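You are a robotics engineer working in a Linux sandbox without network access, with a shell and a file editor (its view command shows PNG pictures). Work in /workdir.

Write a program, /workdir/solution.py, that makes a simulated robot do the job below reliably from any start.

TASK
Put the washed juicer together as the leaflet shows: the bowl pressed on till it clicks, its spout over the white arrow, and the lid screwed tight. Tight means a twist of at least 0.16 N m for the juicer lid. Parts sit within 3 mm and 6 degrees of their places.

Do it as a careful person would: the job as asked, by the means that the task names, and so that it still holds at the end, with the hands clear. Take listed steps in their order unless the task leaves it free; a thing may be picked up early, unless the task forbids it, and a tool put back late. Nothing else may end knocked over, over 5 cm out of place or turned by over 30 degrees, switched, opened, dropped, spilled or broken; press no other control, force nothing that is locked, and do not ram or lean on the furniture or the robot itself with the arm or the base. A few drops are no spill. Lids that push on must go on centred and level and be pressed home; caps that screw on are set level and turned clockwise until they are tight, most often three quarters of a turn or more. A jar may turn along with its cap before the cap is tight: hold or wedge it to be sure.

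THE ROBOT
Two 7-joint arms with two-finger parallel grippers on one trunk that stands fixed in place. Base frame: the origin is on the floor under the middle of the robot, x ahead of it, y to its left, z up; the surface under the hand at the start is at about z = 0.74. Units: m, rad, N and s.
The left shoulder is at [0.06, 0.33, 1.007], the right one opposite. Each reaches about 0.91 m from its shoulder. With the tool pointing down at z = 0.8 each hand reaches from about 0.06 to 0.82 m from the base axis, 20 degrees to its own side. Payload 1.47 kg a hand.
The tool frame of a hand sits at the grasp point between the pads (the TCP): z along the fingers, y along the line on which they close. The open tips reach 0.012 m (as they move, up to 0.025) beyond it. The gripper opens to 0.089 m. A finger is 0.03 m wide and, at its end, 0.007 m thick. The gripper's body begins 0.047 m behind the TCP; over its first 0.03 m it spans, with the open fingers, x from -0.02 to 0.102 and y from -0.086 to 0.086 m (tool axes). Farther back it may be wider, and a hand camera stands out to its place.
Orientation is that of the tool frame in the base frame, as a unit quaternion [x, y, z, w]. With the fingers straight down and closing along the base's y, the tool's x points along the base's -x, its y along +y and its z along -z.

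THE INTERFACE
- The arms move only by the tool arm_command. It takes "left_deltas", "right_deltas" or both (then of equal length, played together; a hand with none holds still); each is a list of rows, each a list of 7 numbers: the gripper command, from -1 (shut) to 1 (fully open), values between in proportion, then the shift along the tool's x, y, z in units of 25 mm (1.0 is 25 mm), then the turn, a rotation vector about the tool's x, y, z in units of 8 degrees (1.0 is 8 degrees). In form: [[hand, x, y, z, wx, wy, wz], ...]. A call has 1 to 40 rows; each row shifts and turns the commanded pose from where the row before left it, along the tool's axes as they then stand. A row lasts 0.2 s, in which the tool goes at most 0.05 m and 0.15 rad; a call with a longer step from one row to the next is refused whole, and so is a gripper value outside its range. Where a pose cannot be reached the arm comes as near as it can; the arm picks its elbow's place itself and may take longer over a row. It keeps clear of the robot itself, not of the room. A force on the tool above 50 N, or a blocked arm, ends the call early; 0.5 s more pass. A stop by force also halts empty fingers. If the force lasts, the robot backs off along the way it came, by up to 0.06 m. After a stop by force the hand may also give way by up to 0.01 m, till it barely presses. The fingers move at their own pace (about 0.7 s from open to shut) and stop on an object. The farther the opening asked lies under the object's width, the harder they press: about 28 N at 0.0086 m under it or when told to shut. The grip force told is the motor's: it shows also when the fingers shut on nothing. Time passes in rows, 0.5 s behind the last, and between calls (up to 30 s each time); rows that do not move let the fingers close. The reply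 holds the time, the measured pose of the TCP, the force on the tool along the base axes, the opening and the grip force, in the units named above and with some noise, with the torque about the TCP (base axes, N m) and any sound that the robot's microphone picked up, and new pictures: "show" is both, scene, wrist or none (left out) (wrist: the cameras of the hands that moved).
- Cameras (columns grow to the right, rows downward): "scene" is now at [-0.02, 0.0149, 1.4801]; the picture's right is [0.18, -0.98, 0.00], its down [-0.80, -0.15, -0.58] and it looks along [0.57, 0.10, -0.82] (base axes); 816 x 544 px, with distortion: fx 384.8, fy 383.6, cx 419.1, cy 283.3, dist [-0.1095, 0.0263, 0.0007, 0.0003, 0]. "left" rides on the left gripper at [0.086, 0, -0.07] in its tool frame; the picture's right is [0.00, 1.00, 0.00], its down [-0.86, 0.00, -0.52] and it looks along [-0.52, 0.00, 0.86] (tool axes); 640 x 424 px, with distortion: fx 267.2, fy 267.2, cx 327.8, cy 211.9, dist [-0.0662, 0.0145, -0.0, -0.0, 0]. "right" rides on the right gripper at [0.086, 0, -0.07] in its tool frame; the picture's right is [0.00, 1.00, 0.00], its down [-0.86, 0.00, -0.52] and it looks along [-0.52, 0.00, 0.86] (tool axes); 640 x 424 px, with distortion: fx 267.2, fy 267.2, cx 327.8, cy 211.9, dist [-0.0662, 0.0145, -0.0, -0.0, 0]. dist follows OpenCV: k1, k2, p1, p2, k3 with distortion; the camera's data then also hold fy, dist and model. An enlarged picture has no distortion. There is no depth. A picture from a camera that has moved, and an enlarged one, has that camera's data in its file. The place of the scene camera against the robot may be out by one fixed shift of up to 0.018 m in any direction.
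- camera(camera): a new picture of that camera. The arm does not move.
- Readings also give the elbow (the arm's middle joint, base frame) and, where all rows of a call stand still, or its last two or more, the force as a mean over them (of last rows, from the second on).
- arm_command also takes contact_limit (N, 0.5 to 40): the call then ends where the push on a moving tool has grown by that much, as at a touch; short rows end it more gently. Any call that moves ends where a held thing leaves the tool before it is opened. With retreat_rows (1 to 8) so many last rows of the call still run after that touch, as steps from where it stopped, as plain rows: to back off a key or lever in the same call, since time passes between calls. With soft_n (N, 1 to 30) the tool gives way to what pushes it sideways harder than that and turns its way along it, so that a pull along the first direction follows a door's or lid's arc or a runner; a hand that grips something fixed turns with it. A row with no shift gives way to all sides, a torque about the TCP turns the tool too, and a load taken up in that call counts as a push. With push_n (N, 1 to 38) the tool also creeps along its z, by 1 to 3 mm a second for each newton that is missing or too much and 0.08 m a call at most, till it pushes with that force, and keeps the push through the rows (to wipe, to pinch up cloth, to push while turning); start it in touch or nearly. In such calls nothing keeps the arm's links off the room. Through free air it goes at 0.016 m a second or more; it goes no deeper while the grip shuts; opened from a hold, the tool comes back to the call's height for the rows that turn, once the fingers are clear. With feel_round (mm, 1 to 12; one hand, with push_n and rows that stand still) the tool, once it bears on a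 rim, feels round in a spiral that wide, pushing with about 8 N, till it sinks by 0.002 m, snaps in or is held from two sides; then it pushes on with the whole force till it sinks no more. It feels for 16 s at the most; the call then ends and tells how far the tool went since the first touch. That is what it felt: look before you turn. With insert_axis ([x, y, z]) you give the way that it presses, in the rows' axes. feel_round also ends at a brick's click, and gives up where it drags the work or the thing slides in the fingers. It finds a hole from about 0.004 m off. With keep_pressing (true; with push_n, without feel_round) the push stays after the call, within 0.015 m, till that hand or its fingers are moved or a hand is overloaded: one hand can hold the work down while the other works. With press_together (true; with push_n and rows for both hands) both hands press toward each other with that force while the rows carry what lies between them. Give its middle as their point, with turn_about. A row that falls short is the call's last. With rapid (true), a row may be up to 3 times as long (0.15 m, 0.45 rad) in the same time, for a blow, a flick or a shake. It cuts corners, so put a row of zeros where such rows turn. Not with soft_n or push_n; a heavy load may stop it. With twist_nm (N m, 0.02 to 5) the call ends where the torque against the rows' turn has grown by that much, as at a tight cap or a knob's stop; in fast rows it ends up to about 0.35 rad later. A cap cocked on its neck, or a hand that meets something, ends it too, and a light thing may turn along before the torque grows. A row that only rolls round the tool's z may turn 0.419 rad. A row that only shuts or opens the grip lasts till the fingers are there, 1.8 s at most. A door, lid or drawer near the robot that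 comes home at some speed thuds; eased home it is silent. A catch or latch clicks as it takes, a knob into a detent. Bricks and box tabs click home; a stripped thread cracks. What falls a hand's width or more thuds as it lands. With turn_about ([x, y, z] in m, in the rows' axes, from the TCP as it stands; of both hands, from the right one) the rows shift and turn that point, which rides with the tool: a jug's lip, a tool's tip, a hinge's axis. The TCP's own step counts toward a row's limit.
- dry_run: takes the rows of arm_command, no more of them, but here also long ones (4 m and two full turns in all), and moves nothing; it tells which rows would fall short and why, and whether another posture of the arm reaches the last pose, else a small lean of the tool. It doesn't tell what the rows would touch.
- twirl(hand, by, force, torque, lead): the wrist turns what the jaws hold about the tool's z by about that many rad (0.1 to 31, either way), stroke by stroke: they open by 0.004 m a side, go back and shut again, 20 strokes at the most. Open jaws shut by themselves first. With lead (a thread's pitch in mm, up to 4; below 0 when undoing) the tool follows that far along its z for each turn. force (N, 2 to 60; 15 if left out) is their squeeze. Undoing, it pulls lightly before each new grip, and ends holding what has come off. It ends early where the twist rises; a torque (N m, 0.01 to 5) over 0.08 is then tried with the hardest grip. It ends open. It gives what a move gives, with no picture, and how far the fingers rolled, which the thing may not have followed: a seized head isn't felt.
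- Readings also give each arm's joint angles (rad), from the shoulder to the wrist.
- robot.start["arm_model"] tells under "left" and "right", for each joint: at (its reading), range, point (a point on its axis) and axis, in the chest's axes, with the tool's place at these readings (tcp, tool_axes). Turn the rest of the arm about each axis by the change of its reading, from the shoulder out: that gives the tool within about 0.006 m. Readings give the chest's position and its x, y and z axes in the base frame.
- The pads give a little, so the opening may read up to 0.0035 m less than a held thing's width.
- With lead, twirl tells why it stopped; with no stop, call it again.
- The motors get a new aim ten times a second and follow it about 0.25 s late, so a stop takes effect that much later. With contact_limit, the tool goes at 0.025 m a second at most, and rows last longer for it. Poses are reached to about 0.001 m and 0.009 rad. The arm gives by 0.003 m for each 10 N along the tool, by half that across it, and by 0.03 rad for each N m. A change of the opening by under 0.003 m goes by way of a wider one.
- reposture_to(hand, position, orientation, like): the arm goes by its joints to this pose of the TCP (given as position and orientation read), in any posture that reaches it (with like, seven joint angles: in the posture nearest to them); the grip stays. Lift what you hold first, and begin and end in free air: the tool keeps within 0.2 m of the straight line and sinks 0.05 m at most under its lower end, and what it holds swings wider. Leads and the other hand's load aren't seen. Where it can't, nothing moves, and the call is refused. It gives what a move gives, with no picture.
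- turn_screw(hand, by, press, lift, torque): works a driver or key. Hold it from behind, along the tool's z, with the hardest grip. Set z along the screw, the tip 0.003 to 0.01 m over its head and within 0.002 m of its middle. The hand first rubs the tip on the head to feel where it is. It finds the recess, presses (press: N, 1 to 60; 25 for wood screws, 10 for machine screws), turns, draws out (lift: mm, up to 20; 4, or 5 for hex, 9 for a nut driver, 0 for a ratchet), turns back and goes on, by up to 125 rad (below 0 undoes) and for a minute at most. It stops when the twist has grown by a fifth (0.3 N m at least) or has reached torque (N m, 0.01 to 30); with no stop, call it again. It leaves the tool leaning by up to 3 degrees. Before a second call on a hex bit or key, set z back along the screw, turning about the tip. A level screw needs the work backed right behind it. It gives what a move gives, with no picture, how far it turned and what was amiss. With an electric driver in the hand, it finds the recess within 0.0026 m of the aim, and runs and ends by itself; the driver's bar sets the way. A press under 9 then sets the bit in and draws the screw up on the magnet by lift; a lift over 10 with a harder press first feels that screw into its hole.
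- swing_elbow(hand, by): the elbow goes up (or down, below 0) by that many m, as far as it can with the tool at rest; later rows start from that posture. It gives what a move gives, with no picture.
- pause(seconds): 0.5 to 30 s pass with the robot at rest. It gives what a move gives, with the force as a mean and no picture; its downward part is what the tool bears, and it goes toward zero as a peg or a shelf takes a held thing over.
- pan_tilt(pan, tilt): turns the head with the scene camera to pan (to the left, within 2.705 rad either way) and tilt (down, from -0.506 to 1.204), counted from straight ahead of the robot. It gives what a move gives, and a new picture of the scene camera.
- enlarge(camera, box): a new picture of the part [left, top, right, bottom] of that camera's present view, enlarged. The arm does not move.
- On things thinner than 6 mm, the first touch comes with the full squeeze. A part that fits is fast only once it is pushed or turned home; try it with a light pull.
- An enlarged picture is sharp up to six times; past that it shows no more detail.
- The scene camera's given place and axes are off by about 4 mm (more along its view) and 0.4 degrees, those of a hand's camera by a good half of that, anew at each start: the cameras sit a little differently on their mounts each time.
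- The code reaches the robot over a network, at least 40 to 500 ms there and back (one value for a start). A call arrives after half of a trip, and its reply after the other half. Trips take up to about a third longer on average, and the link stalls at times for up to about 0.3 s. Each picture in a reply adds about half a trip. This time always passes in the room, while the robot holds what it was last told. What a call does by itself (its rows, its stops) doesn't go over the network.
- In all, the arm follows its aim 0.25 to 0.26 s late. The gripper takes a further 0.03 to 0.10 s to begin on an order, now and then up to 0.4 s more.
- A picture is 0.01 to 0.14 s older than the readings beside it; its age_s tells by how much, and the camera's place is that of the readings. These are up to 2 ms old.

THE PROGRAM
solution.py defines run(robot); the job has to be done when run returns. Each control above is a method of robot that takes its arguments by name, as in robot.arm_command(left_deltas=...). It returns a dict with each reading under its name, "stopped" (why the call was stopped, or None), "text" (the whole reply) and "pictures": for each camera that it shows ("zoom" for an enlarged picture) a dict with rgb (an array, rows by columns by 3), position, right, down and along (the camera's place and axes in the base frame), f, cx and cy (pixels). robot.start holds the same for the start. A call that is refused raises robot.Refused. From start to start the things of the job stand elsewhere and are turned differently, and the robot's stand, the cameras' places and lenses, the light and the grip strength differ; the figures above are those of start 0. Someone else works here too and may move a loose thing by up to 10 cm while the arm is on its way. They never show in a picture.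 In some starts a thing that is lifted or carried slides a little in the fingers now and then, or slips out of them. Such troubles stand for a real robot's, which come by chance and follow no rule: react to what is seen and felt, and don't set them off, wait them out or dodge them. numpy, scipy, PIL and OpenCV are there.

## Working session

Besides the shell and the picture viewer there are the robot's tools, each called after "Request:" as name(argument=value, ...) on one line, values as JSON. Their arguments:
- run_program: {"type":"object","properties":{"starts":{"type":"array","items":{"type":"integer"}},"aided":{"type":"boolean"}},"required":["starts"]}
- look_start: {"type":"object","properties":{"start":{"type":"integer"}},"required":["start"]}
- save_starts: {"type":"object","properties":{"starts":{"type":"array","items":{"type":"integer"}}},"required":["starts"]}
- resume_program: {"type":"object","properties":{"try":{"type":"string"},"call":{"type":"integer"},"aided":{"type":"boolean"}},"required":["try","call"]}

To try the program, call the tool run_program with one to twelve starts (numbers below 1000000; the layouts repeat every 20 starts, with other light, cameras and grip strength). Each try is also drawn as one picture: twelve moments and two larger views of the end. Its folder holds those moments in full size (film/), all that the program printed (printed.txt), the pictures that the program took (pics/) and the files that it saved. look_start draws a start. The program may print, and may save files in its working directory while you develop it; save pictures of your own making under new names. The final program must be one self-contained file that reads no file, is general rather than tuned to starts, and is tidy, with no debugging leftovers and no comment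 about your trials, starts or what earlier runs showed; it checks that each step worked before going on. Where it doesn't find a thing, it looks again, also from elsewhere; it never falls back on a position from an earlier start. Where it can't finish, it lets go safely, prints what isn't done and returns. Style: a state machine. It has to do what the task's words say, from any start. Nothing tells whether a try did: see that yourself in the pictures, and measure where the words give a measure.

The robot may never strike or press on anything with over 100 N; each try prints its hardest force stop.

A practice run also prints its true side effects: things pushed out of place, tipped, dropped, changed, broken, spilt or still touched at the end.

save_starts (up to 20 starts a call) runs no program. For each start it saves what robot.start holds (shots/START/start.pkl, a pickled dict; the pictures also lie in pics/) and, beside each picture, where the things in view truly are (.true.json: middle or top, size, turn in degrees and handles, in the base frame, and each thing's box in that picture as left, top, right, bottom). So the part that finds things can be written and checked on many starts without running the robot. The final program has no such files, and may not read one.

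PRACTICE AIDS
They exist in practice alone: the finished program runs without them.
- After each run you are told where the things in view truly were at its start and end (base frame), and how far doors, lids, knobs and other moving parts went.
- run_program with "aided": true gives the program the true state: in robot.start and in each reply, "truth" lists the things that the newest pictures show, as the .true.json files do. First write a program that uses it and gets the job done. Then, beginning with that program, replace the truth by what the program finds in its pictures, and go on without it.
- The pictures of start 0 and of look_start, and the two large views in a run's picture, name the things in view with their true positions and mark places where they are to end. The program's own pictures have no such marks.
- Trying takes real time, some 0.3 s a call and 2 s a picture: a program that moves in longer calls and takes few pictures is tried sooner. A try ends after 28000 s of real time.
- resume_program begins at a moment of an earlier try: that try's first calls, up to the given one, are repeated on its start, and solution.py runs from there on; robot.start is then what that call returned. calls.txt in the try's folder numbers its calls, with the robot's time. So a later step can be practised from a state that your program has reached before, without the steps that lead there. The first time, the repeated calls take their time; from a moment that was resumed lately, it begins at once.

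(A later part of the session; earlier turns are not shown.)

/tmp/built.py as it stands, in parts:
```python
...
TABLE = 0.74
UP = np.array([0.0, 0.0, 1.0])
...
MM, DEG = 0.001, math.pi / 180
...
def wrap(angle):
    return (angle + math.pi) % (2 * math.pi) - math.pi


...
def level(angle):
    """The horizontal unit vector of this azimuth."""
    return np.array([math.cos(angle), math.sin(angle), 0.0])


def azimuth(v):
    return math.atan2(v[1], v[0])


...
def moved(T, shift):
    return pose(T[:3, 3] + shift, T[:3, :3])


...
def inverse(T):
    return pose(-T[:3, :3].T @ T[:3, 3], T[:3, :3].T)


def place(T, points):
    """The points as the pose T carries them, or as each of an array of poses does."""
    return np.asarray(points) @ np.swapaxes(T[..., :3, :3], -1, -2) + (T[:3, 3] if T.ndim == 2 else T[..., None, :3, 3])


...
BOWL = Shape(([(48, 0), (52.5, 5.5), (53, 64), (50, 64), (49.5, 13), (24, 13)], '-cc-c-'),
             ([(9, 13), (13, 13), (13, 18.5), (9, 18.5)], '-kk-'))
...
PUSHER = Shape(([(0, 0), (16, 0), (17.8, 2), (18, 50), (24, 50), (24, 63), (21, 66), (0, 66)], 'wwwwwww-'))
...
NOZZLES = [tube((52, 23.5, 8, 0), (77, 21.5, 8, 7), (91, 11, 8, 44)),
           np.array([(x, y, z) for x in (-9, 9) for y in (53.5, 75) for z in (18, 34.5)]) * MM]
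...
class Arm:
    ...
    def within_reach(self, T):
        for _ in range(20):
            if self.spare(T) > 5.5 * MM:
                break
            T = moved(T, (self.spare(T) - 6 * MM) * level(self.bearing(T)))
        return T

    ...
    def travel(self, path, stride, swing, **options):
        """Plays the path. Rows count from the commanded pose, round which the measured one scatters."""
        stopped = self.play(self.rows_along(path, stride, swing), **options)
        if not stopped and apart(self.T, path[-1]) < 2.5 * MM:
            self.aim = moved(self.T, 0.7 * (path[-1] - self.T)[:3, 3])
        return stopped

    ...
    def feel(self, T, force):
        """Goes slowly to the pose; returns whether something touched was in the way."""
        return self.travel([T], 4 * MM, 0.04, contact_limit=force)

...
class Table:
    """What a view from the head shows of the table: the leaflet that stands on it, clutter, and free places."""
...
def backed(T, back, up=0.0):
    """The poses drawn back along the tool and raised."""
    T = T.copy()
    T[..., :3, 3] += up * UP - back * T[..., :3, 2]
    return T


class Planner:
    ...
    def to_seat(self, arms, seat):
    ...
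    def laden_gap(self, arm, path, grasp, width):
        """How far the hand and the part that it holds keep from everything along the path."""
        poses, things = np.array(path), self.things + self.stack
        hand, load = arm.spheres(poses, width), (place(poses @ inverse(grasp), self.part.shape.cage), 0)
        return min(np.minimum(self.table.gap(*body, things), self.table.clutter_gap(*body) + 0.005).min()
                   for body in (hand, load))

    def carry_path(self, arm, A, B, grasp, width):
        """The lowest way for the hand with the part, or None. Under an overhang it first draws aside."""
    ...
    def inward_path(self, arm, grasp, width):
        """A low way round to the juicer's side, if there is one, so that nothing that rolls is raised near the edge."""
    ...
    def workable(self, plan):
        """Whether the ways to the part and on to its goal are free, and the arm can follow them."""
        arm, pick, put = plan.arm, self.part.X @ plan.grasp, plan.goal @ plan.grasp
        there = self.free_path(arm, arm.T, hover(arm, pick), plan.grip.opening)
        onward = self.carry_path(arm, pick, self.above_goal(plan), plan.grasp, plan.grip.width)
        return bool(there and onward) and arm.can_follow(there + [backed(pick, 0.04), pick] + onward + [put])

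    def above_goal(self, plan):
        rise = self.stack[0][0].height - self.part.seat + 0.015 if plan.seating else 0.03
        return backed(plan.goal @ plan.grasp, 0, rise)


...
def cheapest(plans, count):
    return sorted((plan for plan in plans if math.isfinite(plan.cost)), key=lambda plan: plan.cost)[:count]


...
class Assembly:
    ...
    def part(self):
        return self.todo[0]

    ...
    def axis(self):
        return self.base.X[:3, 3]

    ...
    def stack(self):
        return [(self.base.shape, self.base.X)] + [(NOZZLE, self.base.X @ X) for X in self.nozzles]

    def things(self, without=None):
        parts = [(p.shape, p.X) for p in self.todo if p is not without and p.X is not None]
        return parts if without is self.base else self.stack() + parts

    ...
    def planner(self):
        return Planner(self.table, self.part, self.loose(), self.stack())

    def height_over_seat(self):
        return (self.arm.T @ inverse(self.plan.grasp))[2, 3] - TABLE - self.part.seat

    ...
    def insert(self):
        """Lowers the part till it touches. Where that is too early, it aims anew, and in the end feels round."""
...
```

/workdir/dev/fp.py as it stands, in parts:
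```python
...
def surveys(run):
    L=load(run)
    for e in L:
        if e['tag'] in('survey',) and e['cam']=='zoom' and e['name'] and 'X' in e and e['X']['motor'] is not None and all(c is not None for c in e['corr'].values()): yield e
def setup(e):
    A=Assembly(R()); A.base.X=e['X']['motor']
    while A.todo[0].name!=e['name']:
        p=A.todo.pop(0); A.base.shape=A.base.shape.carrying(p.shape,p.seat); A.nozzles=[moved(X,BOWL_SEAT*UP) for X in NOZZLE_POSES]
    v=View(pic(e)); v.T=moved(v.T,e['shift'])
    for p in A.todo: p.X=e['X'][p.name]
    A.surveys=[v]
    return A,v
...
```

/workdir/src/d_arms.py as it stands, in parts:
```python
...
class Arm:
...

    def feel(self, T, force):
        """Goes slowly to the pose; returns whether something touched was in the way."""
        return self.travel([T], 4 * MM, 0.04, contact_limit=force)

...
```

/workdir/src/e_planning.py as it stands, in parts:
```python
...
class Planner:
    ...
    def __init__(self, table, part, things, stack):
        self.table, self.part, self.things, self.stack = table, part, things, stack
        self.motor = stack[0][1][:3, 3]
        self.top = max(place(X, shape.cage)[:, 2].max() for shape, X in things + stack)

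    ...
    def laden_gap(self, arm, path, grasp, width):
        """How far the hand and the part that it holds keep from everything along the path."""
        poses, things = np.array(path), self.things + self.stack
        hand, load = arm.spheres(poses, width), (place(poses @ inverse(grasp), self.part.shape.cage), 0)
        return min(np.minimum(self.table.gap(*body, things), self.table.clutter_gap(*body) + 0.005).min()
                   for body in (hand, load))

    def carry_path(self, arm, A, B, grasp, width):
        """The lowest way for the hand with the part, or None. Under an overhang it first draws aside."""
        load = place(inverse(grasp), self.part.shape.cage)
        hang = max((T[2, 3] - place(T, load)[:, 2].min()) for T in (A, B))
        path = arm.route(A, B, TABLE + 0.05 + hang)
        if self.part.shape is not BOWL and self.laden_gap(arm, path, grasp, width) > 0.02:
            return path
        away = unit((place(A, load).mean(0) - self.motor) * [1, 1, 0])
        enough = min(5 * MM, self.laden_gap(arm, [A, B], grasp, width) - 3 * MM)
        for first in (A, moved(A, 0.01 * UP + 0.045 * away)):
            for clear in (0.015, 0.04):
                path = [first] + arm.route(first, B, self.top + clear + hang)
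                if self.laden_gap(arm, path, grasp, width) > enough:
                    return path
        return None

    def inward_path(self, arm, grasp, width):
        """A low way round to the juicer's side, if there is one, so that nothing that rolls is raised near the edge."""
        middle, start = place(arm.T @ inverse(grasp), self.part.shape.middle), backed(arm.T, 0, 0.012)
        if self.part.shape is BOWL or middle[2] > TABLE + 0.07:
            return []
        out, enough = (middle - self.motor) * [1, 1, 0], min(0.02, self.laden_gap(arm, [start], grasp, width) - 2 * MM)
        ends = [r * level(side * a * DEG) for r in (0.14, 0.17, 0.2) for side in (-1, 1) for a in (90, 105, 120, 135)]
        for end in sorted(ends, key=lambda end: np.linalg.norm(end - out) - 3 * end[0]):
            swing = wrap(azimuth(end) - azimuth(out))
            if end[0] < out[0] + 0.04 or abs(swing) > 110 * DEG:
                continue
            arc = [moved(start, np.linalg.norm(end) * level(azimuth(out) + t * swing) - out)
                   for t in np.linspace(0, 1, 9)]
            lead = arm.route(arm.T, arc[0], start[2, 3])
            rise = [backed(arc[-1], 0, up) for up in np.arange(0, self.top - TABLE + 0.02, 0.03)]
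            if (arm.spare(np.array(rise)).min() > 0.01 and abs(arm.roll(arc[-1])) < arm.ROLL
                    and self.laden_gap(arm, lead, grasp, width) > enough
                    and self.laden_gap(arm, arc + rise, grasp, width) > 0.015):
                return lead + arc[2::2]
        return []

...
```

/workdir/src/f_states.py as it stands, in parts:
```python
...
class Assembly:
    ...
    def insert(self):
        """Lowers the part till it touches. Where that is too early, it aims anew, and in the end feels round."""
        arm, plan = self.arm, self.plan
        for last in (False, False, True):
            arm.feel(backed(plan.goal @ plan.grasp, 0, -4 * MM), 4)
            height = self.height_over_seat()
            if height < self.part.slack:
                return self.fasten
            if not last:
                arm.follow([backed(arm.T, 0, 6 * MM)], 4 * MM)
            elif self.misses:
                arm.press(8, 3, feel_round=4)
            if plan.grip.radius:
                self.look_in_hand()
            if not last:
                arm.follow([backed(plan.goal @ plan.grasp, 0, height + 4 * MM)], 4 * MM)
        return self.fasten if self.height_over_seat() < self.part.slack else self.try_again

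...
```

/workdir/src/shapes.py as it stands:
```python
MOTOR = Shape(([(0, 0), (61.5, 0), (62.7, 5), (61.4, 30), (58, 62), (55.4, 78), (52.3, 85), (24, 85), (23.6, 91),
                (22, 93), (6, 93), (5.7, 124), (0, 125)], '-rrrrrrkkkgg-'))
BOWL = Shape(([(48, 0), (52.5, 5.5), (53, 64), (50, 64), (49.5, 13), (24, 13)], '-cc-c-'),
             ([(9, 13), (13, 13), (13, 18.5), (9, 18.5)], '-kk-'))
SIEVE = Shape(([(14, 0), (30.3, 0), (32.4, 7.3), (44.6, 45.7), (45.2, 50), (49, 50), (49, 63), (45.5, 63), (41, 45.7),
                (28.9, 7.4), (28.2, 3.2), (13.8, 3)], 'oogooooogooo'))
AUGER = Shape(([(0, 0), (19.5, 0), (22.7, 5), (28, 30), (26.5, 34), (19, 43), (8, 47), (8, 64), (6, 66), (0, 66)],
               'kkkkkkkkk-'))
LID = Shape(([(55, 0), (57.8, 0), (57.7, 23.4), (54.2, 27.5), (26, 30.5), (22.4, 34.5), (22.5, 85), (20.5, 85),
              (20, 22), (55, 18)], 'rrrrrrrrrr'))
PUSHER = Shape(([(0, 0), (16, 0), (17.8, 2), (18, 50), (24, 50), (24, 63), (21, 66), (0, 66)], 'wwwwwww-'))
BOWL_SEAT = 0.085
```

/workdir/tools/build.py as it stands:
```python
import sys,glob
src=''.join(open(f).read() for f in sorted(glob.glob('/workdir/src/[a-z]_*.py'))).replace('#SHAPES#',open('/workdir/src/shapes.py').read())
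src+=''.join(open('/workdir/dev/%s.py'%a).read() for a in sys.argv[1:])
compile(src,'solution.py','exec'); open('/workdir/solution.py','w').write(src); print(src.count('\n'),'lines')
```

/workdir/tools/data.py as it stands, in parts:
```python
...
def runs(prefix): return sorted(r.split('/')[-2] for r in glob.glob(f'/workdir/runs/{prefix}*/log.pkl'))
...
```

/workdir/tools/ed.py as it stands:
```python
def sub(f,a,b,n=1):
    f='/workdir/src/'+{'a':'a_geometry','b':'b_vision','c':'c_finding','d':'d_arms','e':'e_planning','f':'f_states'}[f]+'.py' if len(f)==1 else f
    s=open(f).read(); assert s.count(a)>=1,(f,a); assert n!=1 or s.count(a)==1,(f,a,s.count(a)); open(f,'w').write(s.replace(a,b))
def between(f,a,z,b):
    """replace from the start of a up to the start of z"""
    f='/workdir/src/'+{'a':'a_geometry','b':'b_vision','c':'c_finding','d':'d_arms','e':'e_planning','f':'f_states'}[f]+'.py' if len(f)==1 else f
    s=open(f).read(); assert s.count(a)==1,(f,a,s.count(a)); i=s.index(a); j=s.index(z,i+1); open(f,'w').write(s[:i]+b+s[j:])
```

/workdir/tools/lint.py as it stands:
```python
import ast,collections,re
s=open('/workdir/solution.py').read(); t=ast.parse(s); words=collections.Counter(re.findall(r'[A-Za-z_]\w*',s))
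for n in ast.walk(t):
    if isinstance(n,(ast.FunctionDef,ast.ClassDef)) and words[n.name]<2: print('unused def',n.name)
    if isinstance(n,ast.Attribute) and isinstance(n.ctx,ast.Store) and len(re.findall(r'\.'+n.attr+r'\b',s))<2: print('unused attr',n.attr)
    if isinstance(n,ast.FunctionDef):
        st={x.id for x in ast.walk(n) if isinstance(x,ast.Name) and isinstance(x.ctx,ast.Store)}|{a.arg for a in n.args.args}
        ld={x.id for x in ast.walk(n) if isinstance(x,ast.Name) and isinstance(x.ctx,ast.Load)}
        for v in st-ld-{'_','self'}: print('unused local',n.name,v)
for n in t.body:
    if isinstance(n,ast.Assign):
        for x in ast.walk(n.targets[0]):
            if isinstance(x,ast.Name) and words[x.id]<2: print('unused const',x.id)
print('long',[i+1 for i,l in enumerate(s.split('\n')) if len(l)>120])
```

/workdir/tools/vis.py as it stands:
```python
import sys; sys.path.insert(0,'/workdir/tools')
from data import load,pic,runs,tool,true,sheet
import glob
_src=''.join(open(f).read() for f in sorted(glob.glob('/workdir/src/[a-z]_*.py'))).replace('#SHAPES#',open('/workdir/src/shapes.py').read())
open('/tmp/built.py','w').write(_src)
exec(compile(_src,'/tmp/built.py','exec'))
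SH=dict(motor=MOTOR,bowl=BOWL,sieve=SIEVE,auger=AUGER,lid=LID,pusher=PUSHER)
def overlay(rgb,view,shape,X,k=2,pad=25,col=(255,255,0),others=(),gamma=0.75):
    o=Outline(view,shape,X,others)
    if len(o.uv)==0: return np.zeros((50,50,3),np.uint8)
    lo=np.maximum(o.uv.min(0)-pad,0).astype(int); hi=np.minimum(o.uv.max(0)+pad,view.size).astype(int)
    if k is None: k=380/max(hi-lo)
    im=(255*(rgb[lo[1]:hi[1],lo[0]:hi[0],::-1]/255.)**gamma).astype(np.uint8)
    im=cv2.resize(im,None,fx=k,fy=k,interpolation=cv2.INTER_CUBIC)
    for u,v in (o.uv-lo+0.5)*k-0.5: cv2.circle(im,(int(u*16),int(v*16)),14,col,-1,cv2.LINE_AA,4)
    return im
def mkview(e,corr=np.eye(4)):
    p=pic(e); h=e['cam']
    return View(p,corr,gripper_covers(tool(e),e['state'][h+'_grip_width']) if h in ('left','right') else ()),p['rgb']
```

View /tmp/lay.png

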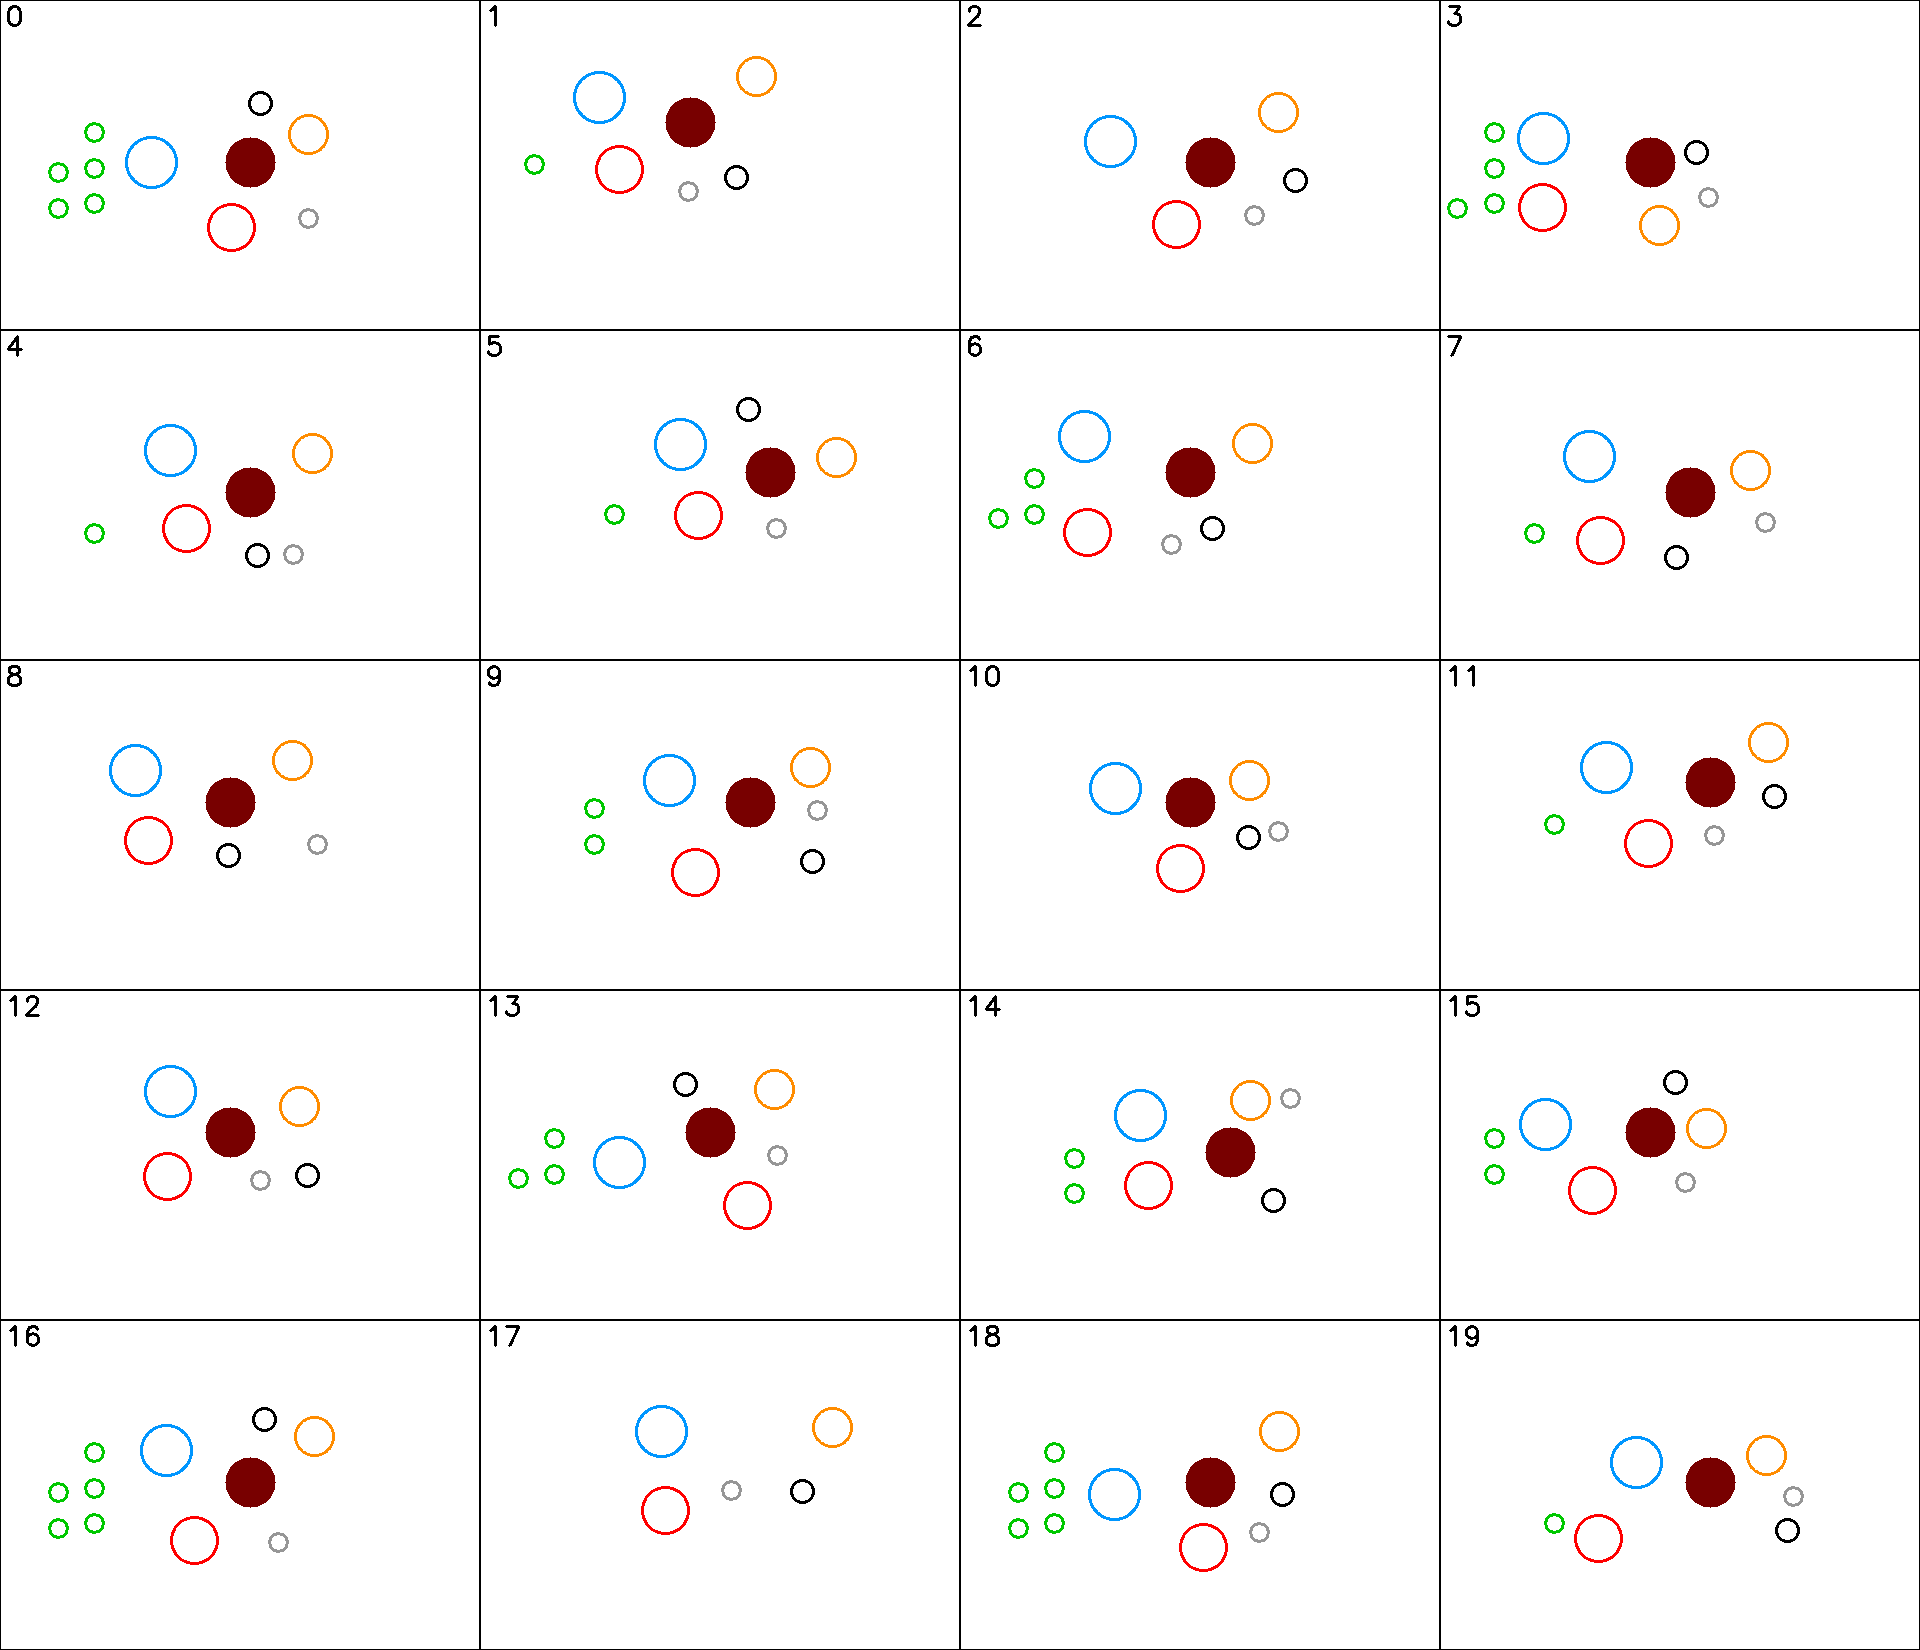

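```bash
cd /workdir && cp -r src /tmp/src_049 && python3 - <<'E'
import sys; sys.path.insert(0,'tools')
from ed import *
sub('d','''    def feel(self, T, force):
        """Goes slowly to the pose; returns whether something touched was in the way."""
        return self.travel([T], 4 * MM, 0.04, contact_limit=force)''','''    def feel(self, T, force, **options):
        """Goes slowly to the pose; returns whether something touched was in the way."""
        return self.travel([T], 4 * MM, 0.04, contact_limit=force, **options)''')
sub('f','''        """Lowers the part till it touches. Where that is too early, it aims anew, and in the end feels round."""
        arm, plan = self.arm, self.plan
        for last in (False, False, True):
            arm.feel(backed(plan.goal @ plan.grasp, 0, -4 * MM), 4)
            height = self.height_over_seat()
            if height < self.part.slack:
                return self.fasten
''','''        """Lowers the part till it touches. Where that is too early, it aims anew, and in the end feels round.
        The hand lets the chute guide the pusher, since a side load up there levers the bowl off."""
        arm, plan = self.arm, self.plan
        guided = {'soft_n': 1} if self.part.shape is PUSHER else {}
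        for last in (False, False, True):
            arm.feel(backed(plan.goal @ plan.grasp, 0, -4 * MM), 4, **guided)
            height = self.height_over_seat()
            if height < self.part.slack:
                return self.fasten
            if guided and height < self.base.shape.height - self.part.seat:
                plan.goal[:2, 3] = (arm.T @ inverse(plan.grasp))[:2, 3]
''')
sub('e','''        self.motor = stack[0][1][:3, 3]
''','''        self.motor, self.load = stack[0][1][:3, 3], np.vstack([part.shape.cage] + NOZZLES * (part.shape is BOWL))
''')
sub('e',"(place(poses @ inverse(grasp), self.part.shape.cage), 0)","(place(poses @ inverse(grasp), self.load), 0)")
sub('e',"load = place(inverse(grasp), self.part.shape.cage)","load = place(inverse(grasp), self.load)")
sub('e',"if self.part.shape is not BOWL and self.laden_gap(arm, path, grasp, width) > 0.02:","if self.laden_gap(arm, path, grasp, width) > 0.02:")
between('e','    def inward_path','            arc = [','''    def inward_path(self, arm, grasp, width):
        """A low way to the juicer's side, if there is one, so that nothing is raised near the edge or other things."""
        def exposure(spot):
            return np.linalg.norm(spot) - 2 * min(spot[0], 0)

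        middle, start = place(arm.T @ inverse(grasp), self.part.shape.middle), backed(arm.T, 0, 0.012)
        if middle[2] > TABLE + 0.07:
            return []
        out, enough = (middle - self.motor) * [1, 1, 0], min(0.02, self.laden_gap(arm, [start], grasp, width) - 2 * MM)
        azimuths = [azimuth(out)] + [side * a * DEG for side in (-1, 1) for a in (90, 105, 120, 135)]
        ends = [radius * level(a) for radius in (0.14, 0.16, 0.18, 0.2) for a in azimuths]
        for end in sorted(ends, key=lambda end: np.linalg.norm(end - out) + 1.5 * exposure(end)):
            swing = wrap(azimuth(end) - azimuth(out))
            if exposure(end) > exposure(out) - 0.04 or abs(swing) > 110 * DEG:
                continue
''')
E
python3 tools/build.py; cat dev/fp.py | head -40
cat > dev/inw.py <<'E'
import sys,time; sys.path.insert(0,'/workdir/dev')
from fp import *
for run in sum([runs(p) for p in sys.argv[1:]],[]):
    table=None; done=set(); s=''
    for e in surveys(run):
        A,v=setup(e); A.table=table=Table(v,A.base.X,A.things(),table)
        if e['name'] in done or A.part.X is None: continue
        done.add(e['name'])
        for a in A.arms: a.T=a.aim=a.rest; a.can_follow=lambda p:True
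        pl=A.planner(); seat=moved(A.base.X,A.part.seat*UP)
        C=cheapest(pl.to_seat(A.arms,seat),4); P=[p for p in C if pl.workable(p)]
        if not P: s+=' %s NOPLAN'%e['name']; continue
        if P[0] is not C[0]: s+=' (2nd)'
        p=P[0]; arm=p.arm; arm.T=backed(A.part.X@p.grasp,0,8*MM); t=time.time()
        path=pl.inward_path(arm,p.grasp,p.grip.width); t=time.time()-t
        x0=(A.part.X[:2,3]-A.axis[:2])*100
        above=pl.above_goal(p); beside=arm.within_reach(moved(above,-0.07*above[:3,0]*[1,1,0]))
        on=pl.carry_path(arm,path[-1] if path else arm.T,beside,p.grasp,p.grip.width)
        s+=' | %s%s %d,%d'%(e['name'][0],arm.side[0].upper(),*x0)+('>%d,%d'%tuple(((path[-1]@inverse(p.grasp))[:2,3]-A.axis[:2])*100) if path else ' -')+(' %.1fs'%t if t>0.3 else '')+('' if on else ' NOON')
    print(run[4:],s)
E
python3 dev/inw.py 048 049
```

```text
1634 lines
"""best true and best false match of each loose part in every head survey"""
import sys; sys.path.insert(0,'/workdir/tools')
from vis import *
import pickle
st=pickle.load(open(sorted(glob.glob('/workdir/shots/*/start.pkl'))[0],'rb'))
class R:
    start=st; Refused=RuntimeError
NAMES=['bowl','sieve','auger','lid','pusher']
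def surveys(run):
    L=load(run)
    for e in L:
        if e['tag'] in('survey',) and e['cam']=='zoom' and e['name'] and 'X' in e and e['X']['motor'] is not None and all(c is not None for c in e['corr'].values()): yield e
def setup(e):
    A=Assembly(R()); A.base.X=e['X']['motor']
    while A.todo[0].name!=e['name']:
        p=A.todo.pop(0); A.base.shape=A.base.shape.carrying(p.shape,p.seat); A.nozzles=[moved(X,BOWL_SEAT*UP) for X in NOZZLE_POSES]
    v=View(pic(e)); v.T=moved(v.T,e['shift'])
    for p in A.todo: p.X=e['X'][p.name]
    A.surveys=[v]
    return A,v
if __name__=='__main__':
    n=0
    for run in sum([runs(p) for p in sys.argv[1:]],[]):
        for e in surveys(run):
            n+=1
            for name,X in e['X'].items():
                if name=='motor' or name not in e['truth']: continue
                t=e['truth'][name]; c=np.array(t['centre'])
                if X is None: print(run,e['i'],e['name'],name,'none; true',c,t['tilt'],'juicer '+name in e['seen']); continue
                d=np.linalg.norm(place(X,SH[name].middle)-c)
                if d>0.03: print(run,e['i'],e['name'],name,'off',round(d,3),np.round(X[:3,3],3),round(tilt(X)/DEG),'true',c,t['tilt'],'juicer '+name in e['seen'])
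    print(n)
start120  | bL -2,25>-1,13 | sR 7,-14 - | aR 14,-2 - | lL -16,4>0,18 | pR -14,-14>0,-20
start124  | bL 12,21 - | sR 9,-15>7,-11 | aL -15,-1 - | lL -9,15>0,18 | pR -15,-10>0,-18
start125  | bL 7,20>4,13 | sR 3,-16 - | aR 15,5 - | lR -11,18>-4,15 | pR -14,-1>0,-14
start126  | bL 10,28>5,15 | sR 7,-15 - | aL -14,-5>-6,-12 | lL -15,25>0,16 | pL -18,4>0,18
start127  | bL 6,24>3,13 | sR 5,-15 - | aL -16,3>0,16 | lL -12,22>0,14 | pR -7,-19>0,-16
start128  | bL 8,26 - | sR 10,-15>7,-11 | aR -13,0>0,-16 | lL -9,20>0,14 | pR -10,-21>0,-16
start129  | bL 3,19>0,14 | sR 8,-15 - | aR -14,-15>-8,-15 | lR -17,16>-4,15 | pR -2,-16>0,-16
start130  | bL 2,20 - | sR 5,-14 - | aR -8,-14>0,-16 | lL -16,2>0,18 | pR -7,-22>0,-16
start131  | bL 4,23>2,13 | sR 10,-14 - | aR -3,-16>0,-14 | lR -15,15>-7,13 | pR -13,-1>0,-13
start132  | bL 12,16 - | sR 6,-17>4,-13 | aR -10,-19>0,-16 | lL -10,15>0,16 | pR -12,-7>0,-14
start133  | bL -9,21>0,13 | sR 10,-16>7,-11 | aL 12,6 - | lL -18,-9>-4,17 | pR -5,-16>0,-16
start135  | bL 3,24>1,13 | sR 0,-13 - | aR 12,-6 - | lL -14,14>0,18 | pL -12,-8>-6,-12
start126  | bL 10,28>5,15 | sR 7,-15 - | aL -14,-5>-6,-12 | lL -15,25>0,16 | pL -18,4>0,17
start134  | bL 8,24 - | sR 13,-5 - | aR -12,-10>0,-16 | lL -5,15>0,16 | pR 13,-15>10,-12
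start136  | bL 10,19>6,12 | sR 11,-16 - | aR 15,-3 - | lL -14,14>0,18 | pR -15,-7>0,-20
start137  | bL 5,22>3,15 | sR 3,-20>2,-15 | aR -12,-13>0,-15 | lR -17,21>-12,15 | pL -12,4>0,14
start138  | bL -2,26>0,14 | sR 12,-17 - | aR -3,-18>0,-14 | lL -16,1>0,16 | pR -12,-12>0,-16
start139  | bL 5,16 - | sR 6,-13 - | aR -12,-19>-7,-13 | lL -14,27>0,14 | pR -3,-20>0,-16
start140  | bL -2,25>-1,17 | sR 7,-14 - | aR 14,-2 - | lL -16,4>0,18 | pR -14,-14>0,-20
start141  | bL 8,24>5,15 | sR 11,-16>8,-11 | aR -13,-11>0,-14 | lL -11,17>0,16 | pL -17,0>0,17
start142  | bL 6,22>3,13 | sR 12,-16 - | aR -4,-21>0,-14 | lL -15,8>0,18 | pR -13,-11>0,-16
start143  | bL 7,28>4,15 | sR -15,-2>-11,11 | aR 2,-11 - | lL -11,26>0,16 | pR -8,-14>0,-16
start144  | bL 12,20 - | sR 9,-15>7,-11 | aL -15,-2>-13,-1 | lL -8,15>0,18 | pR -15,-10>0,-18
start145  | bL 7,20>5,13 | sR 3,-16 - | aR 15,5 - | lR -10,17>-4,15 | pR -14,-1>0,16
```

```bash
cd /workdir && python3 tools/build.py && python3 tools/lint.py && python3 tools/build.py wrap
```

```text
1634 lines
long []
1704 lines
```

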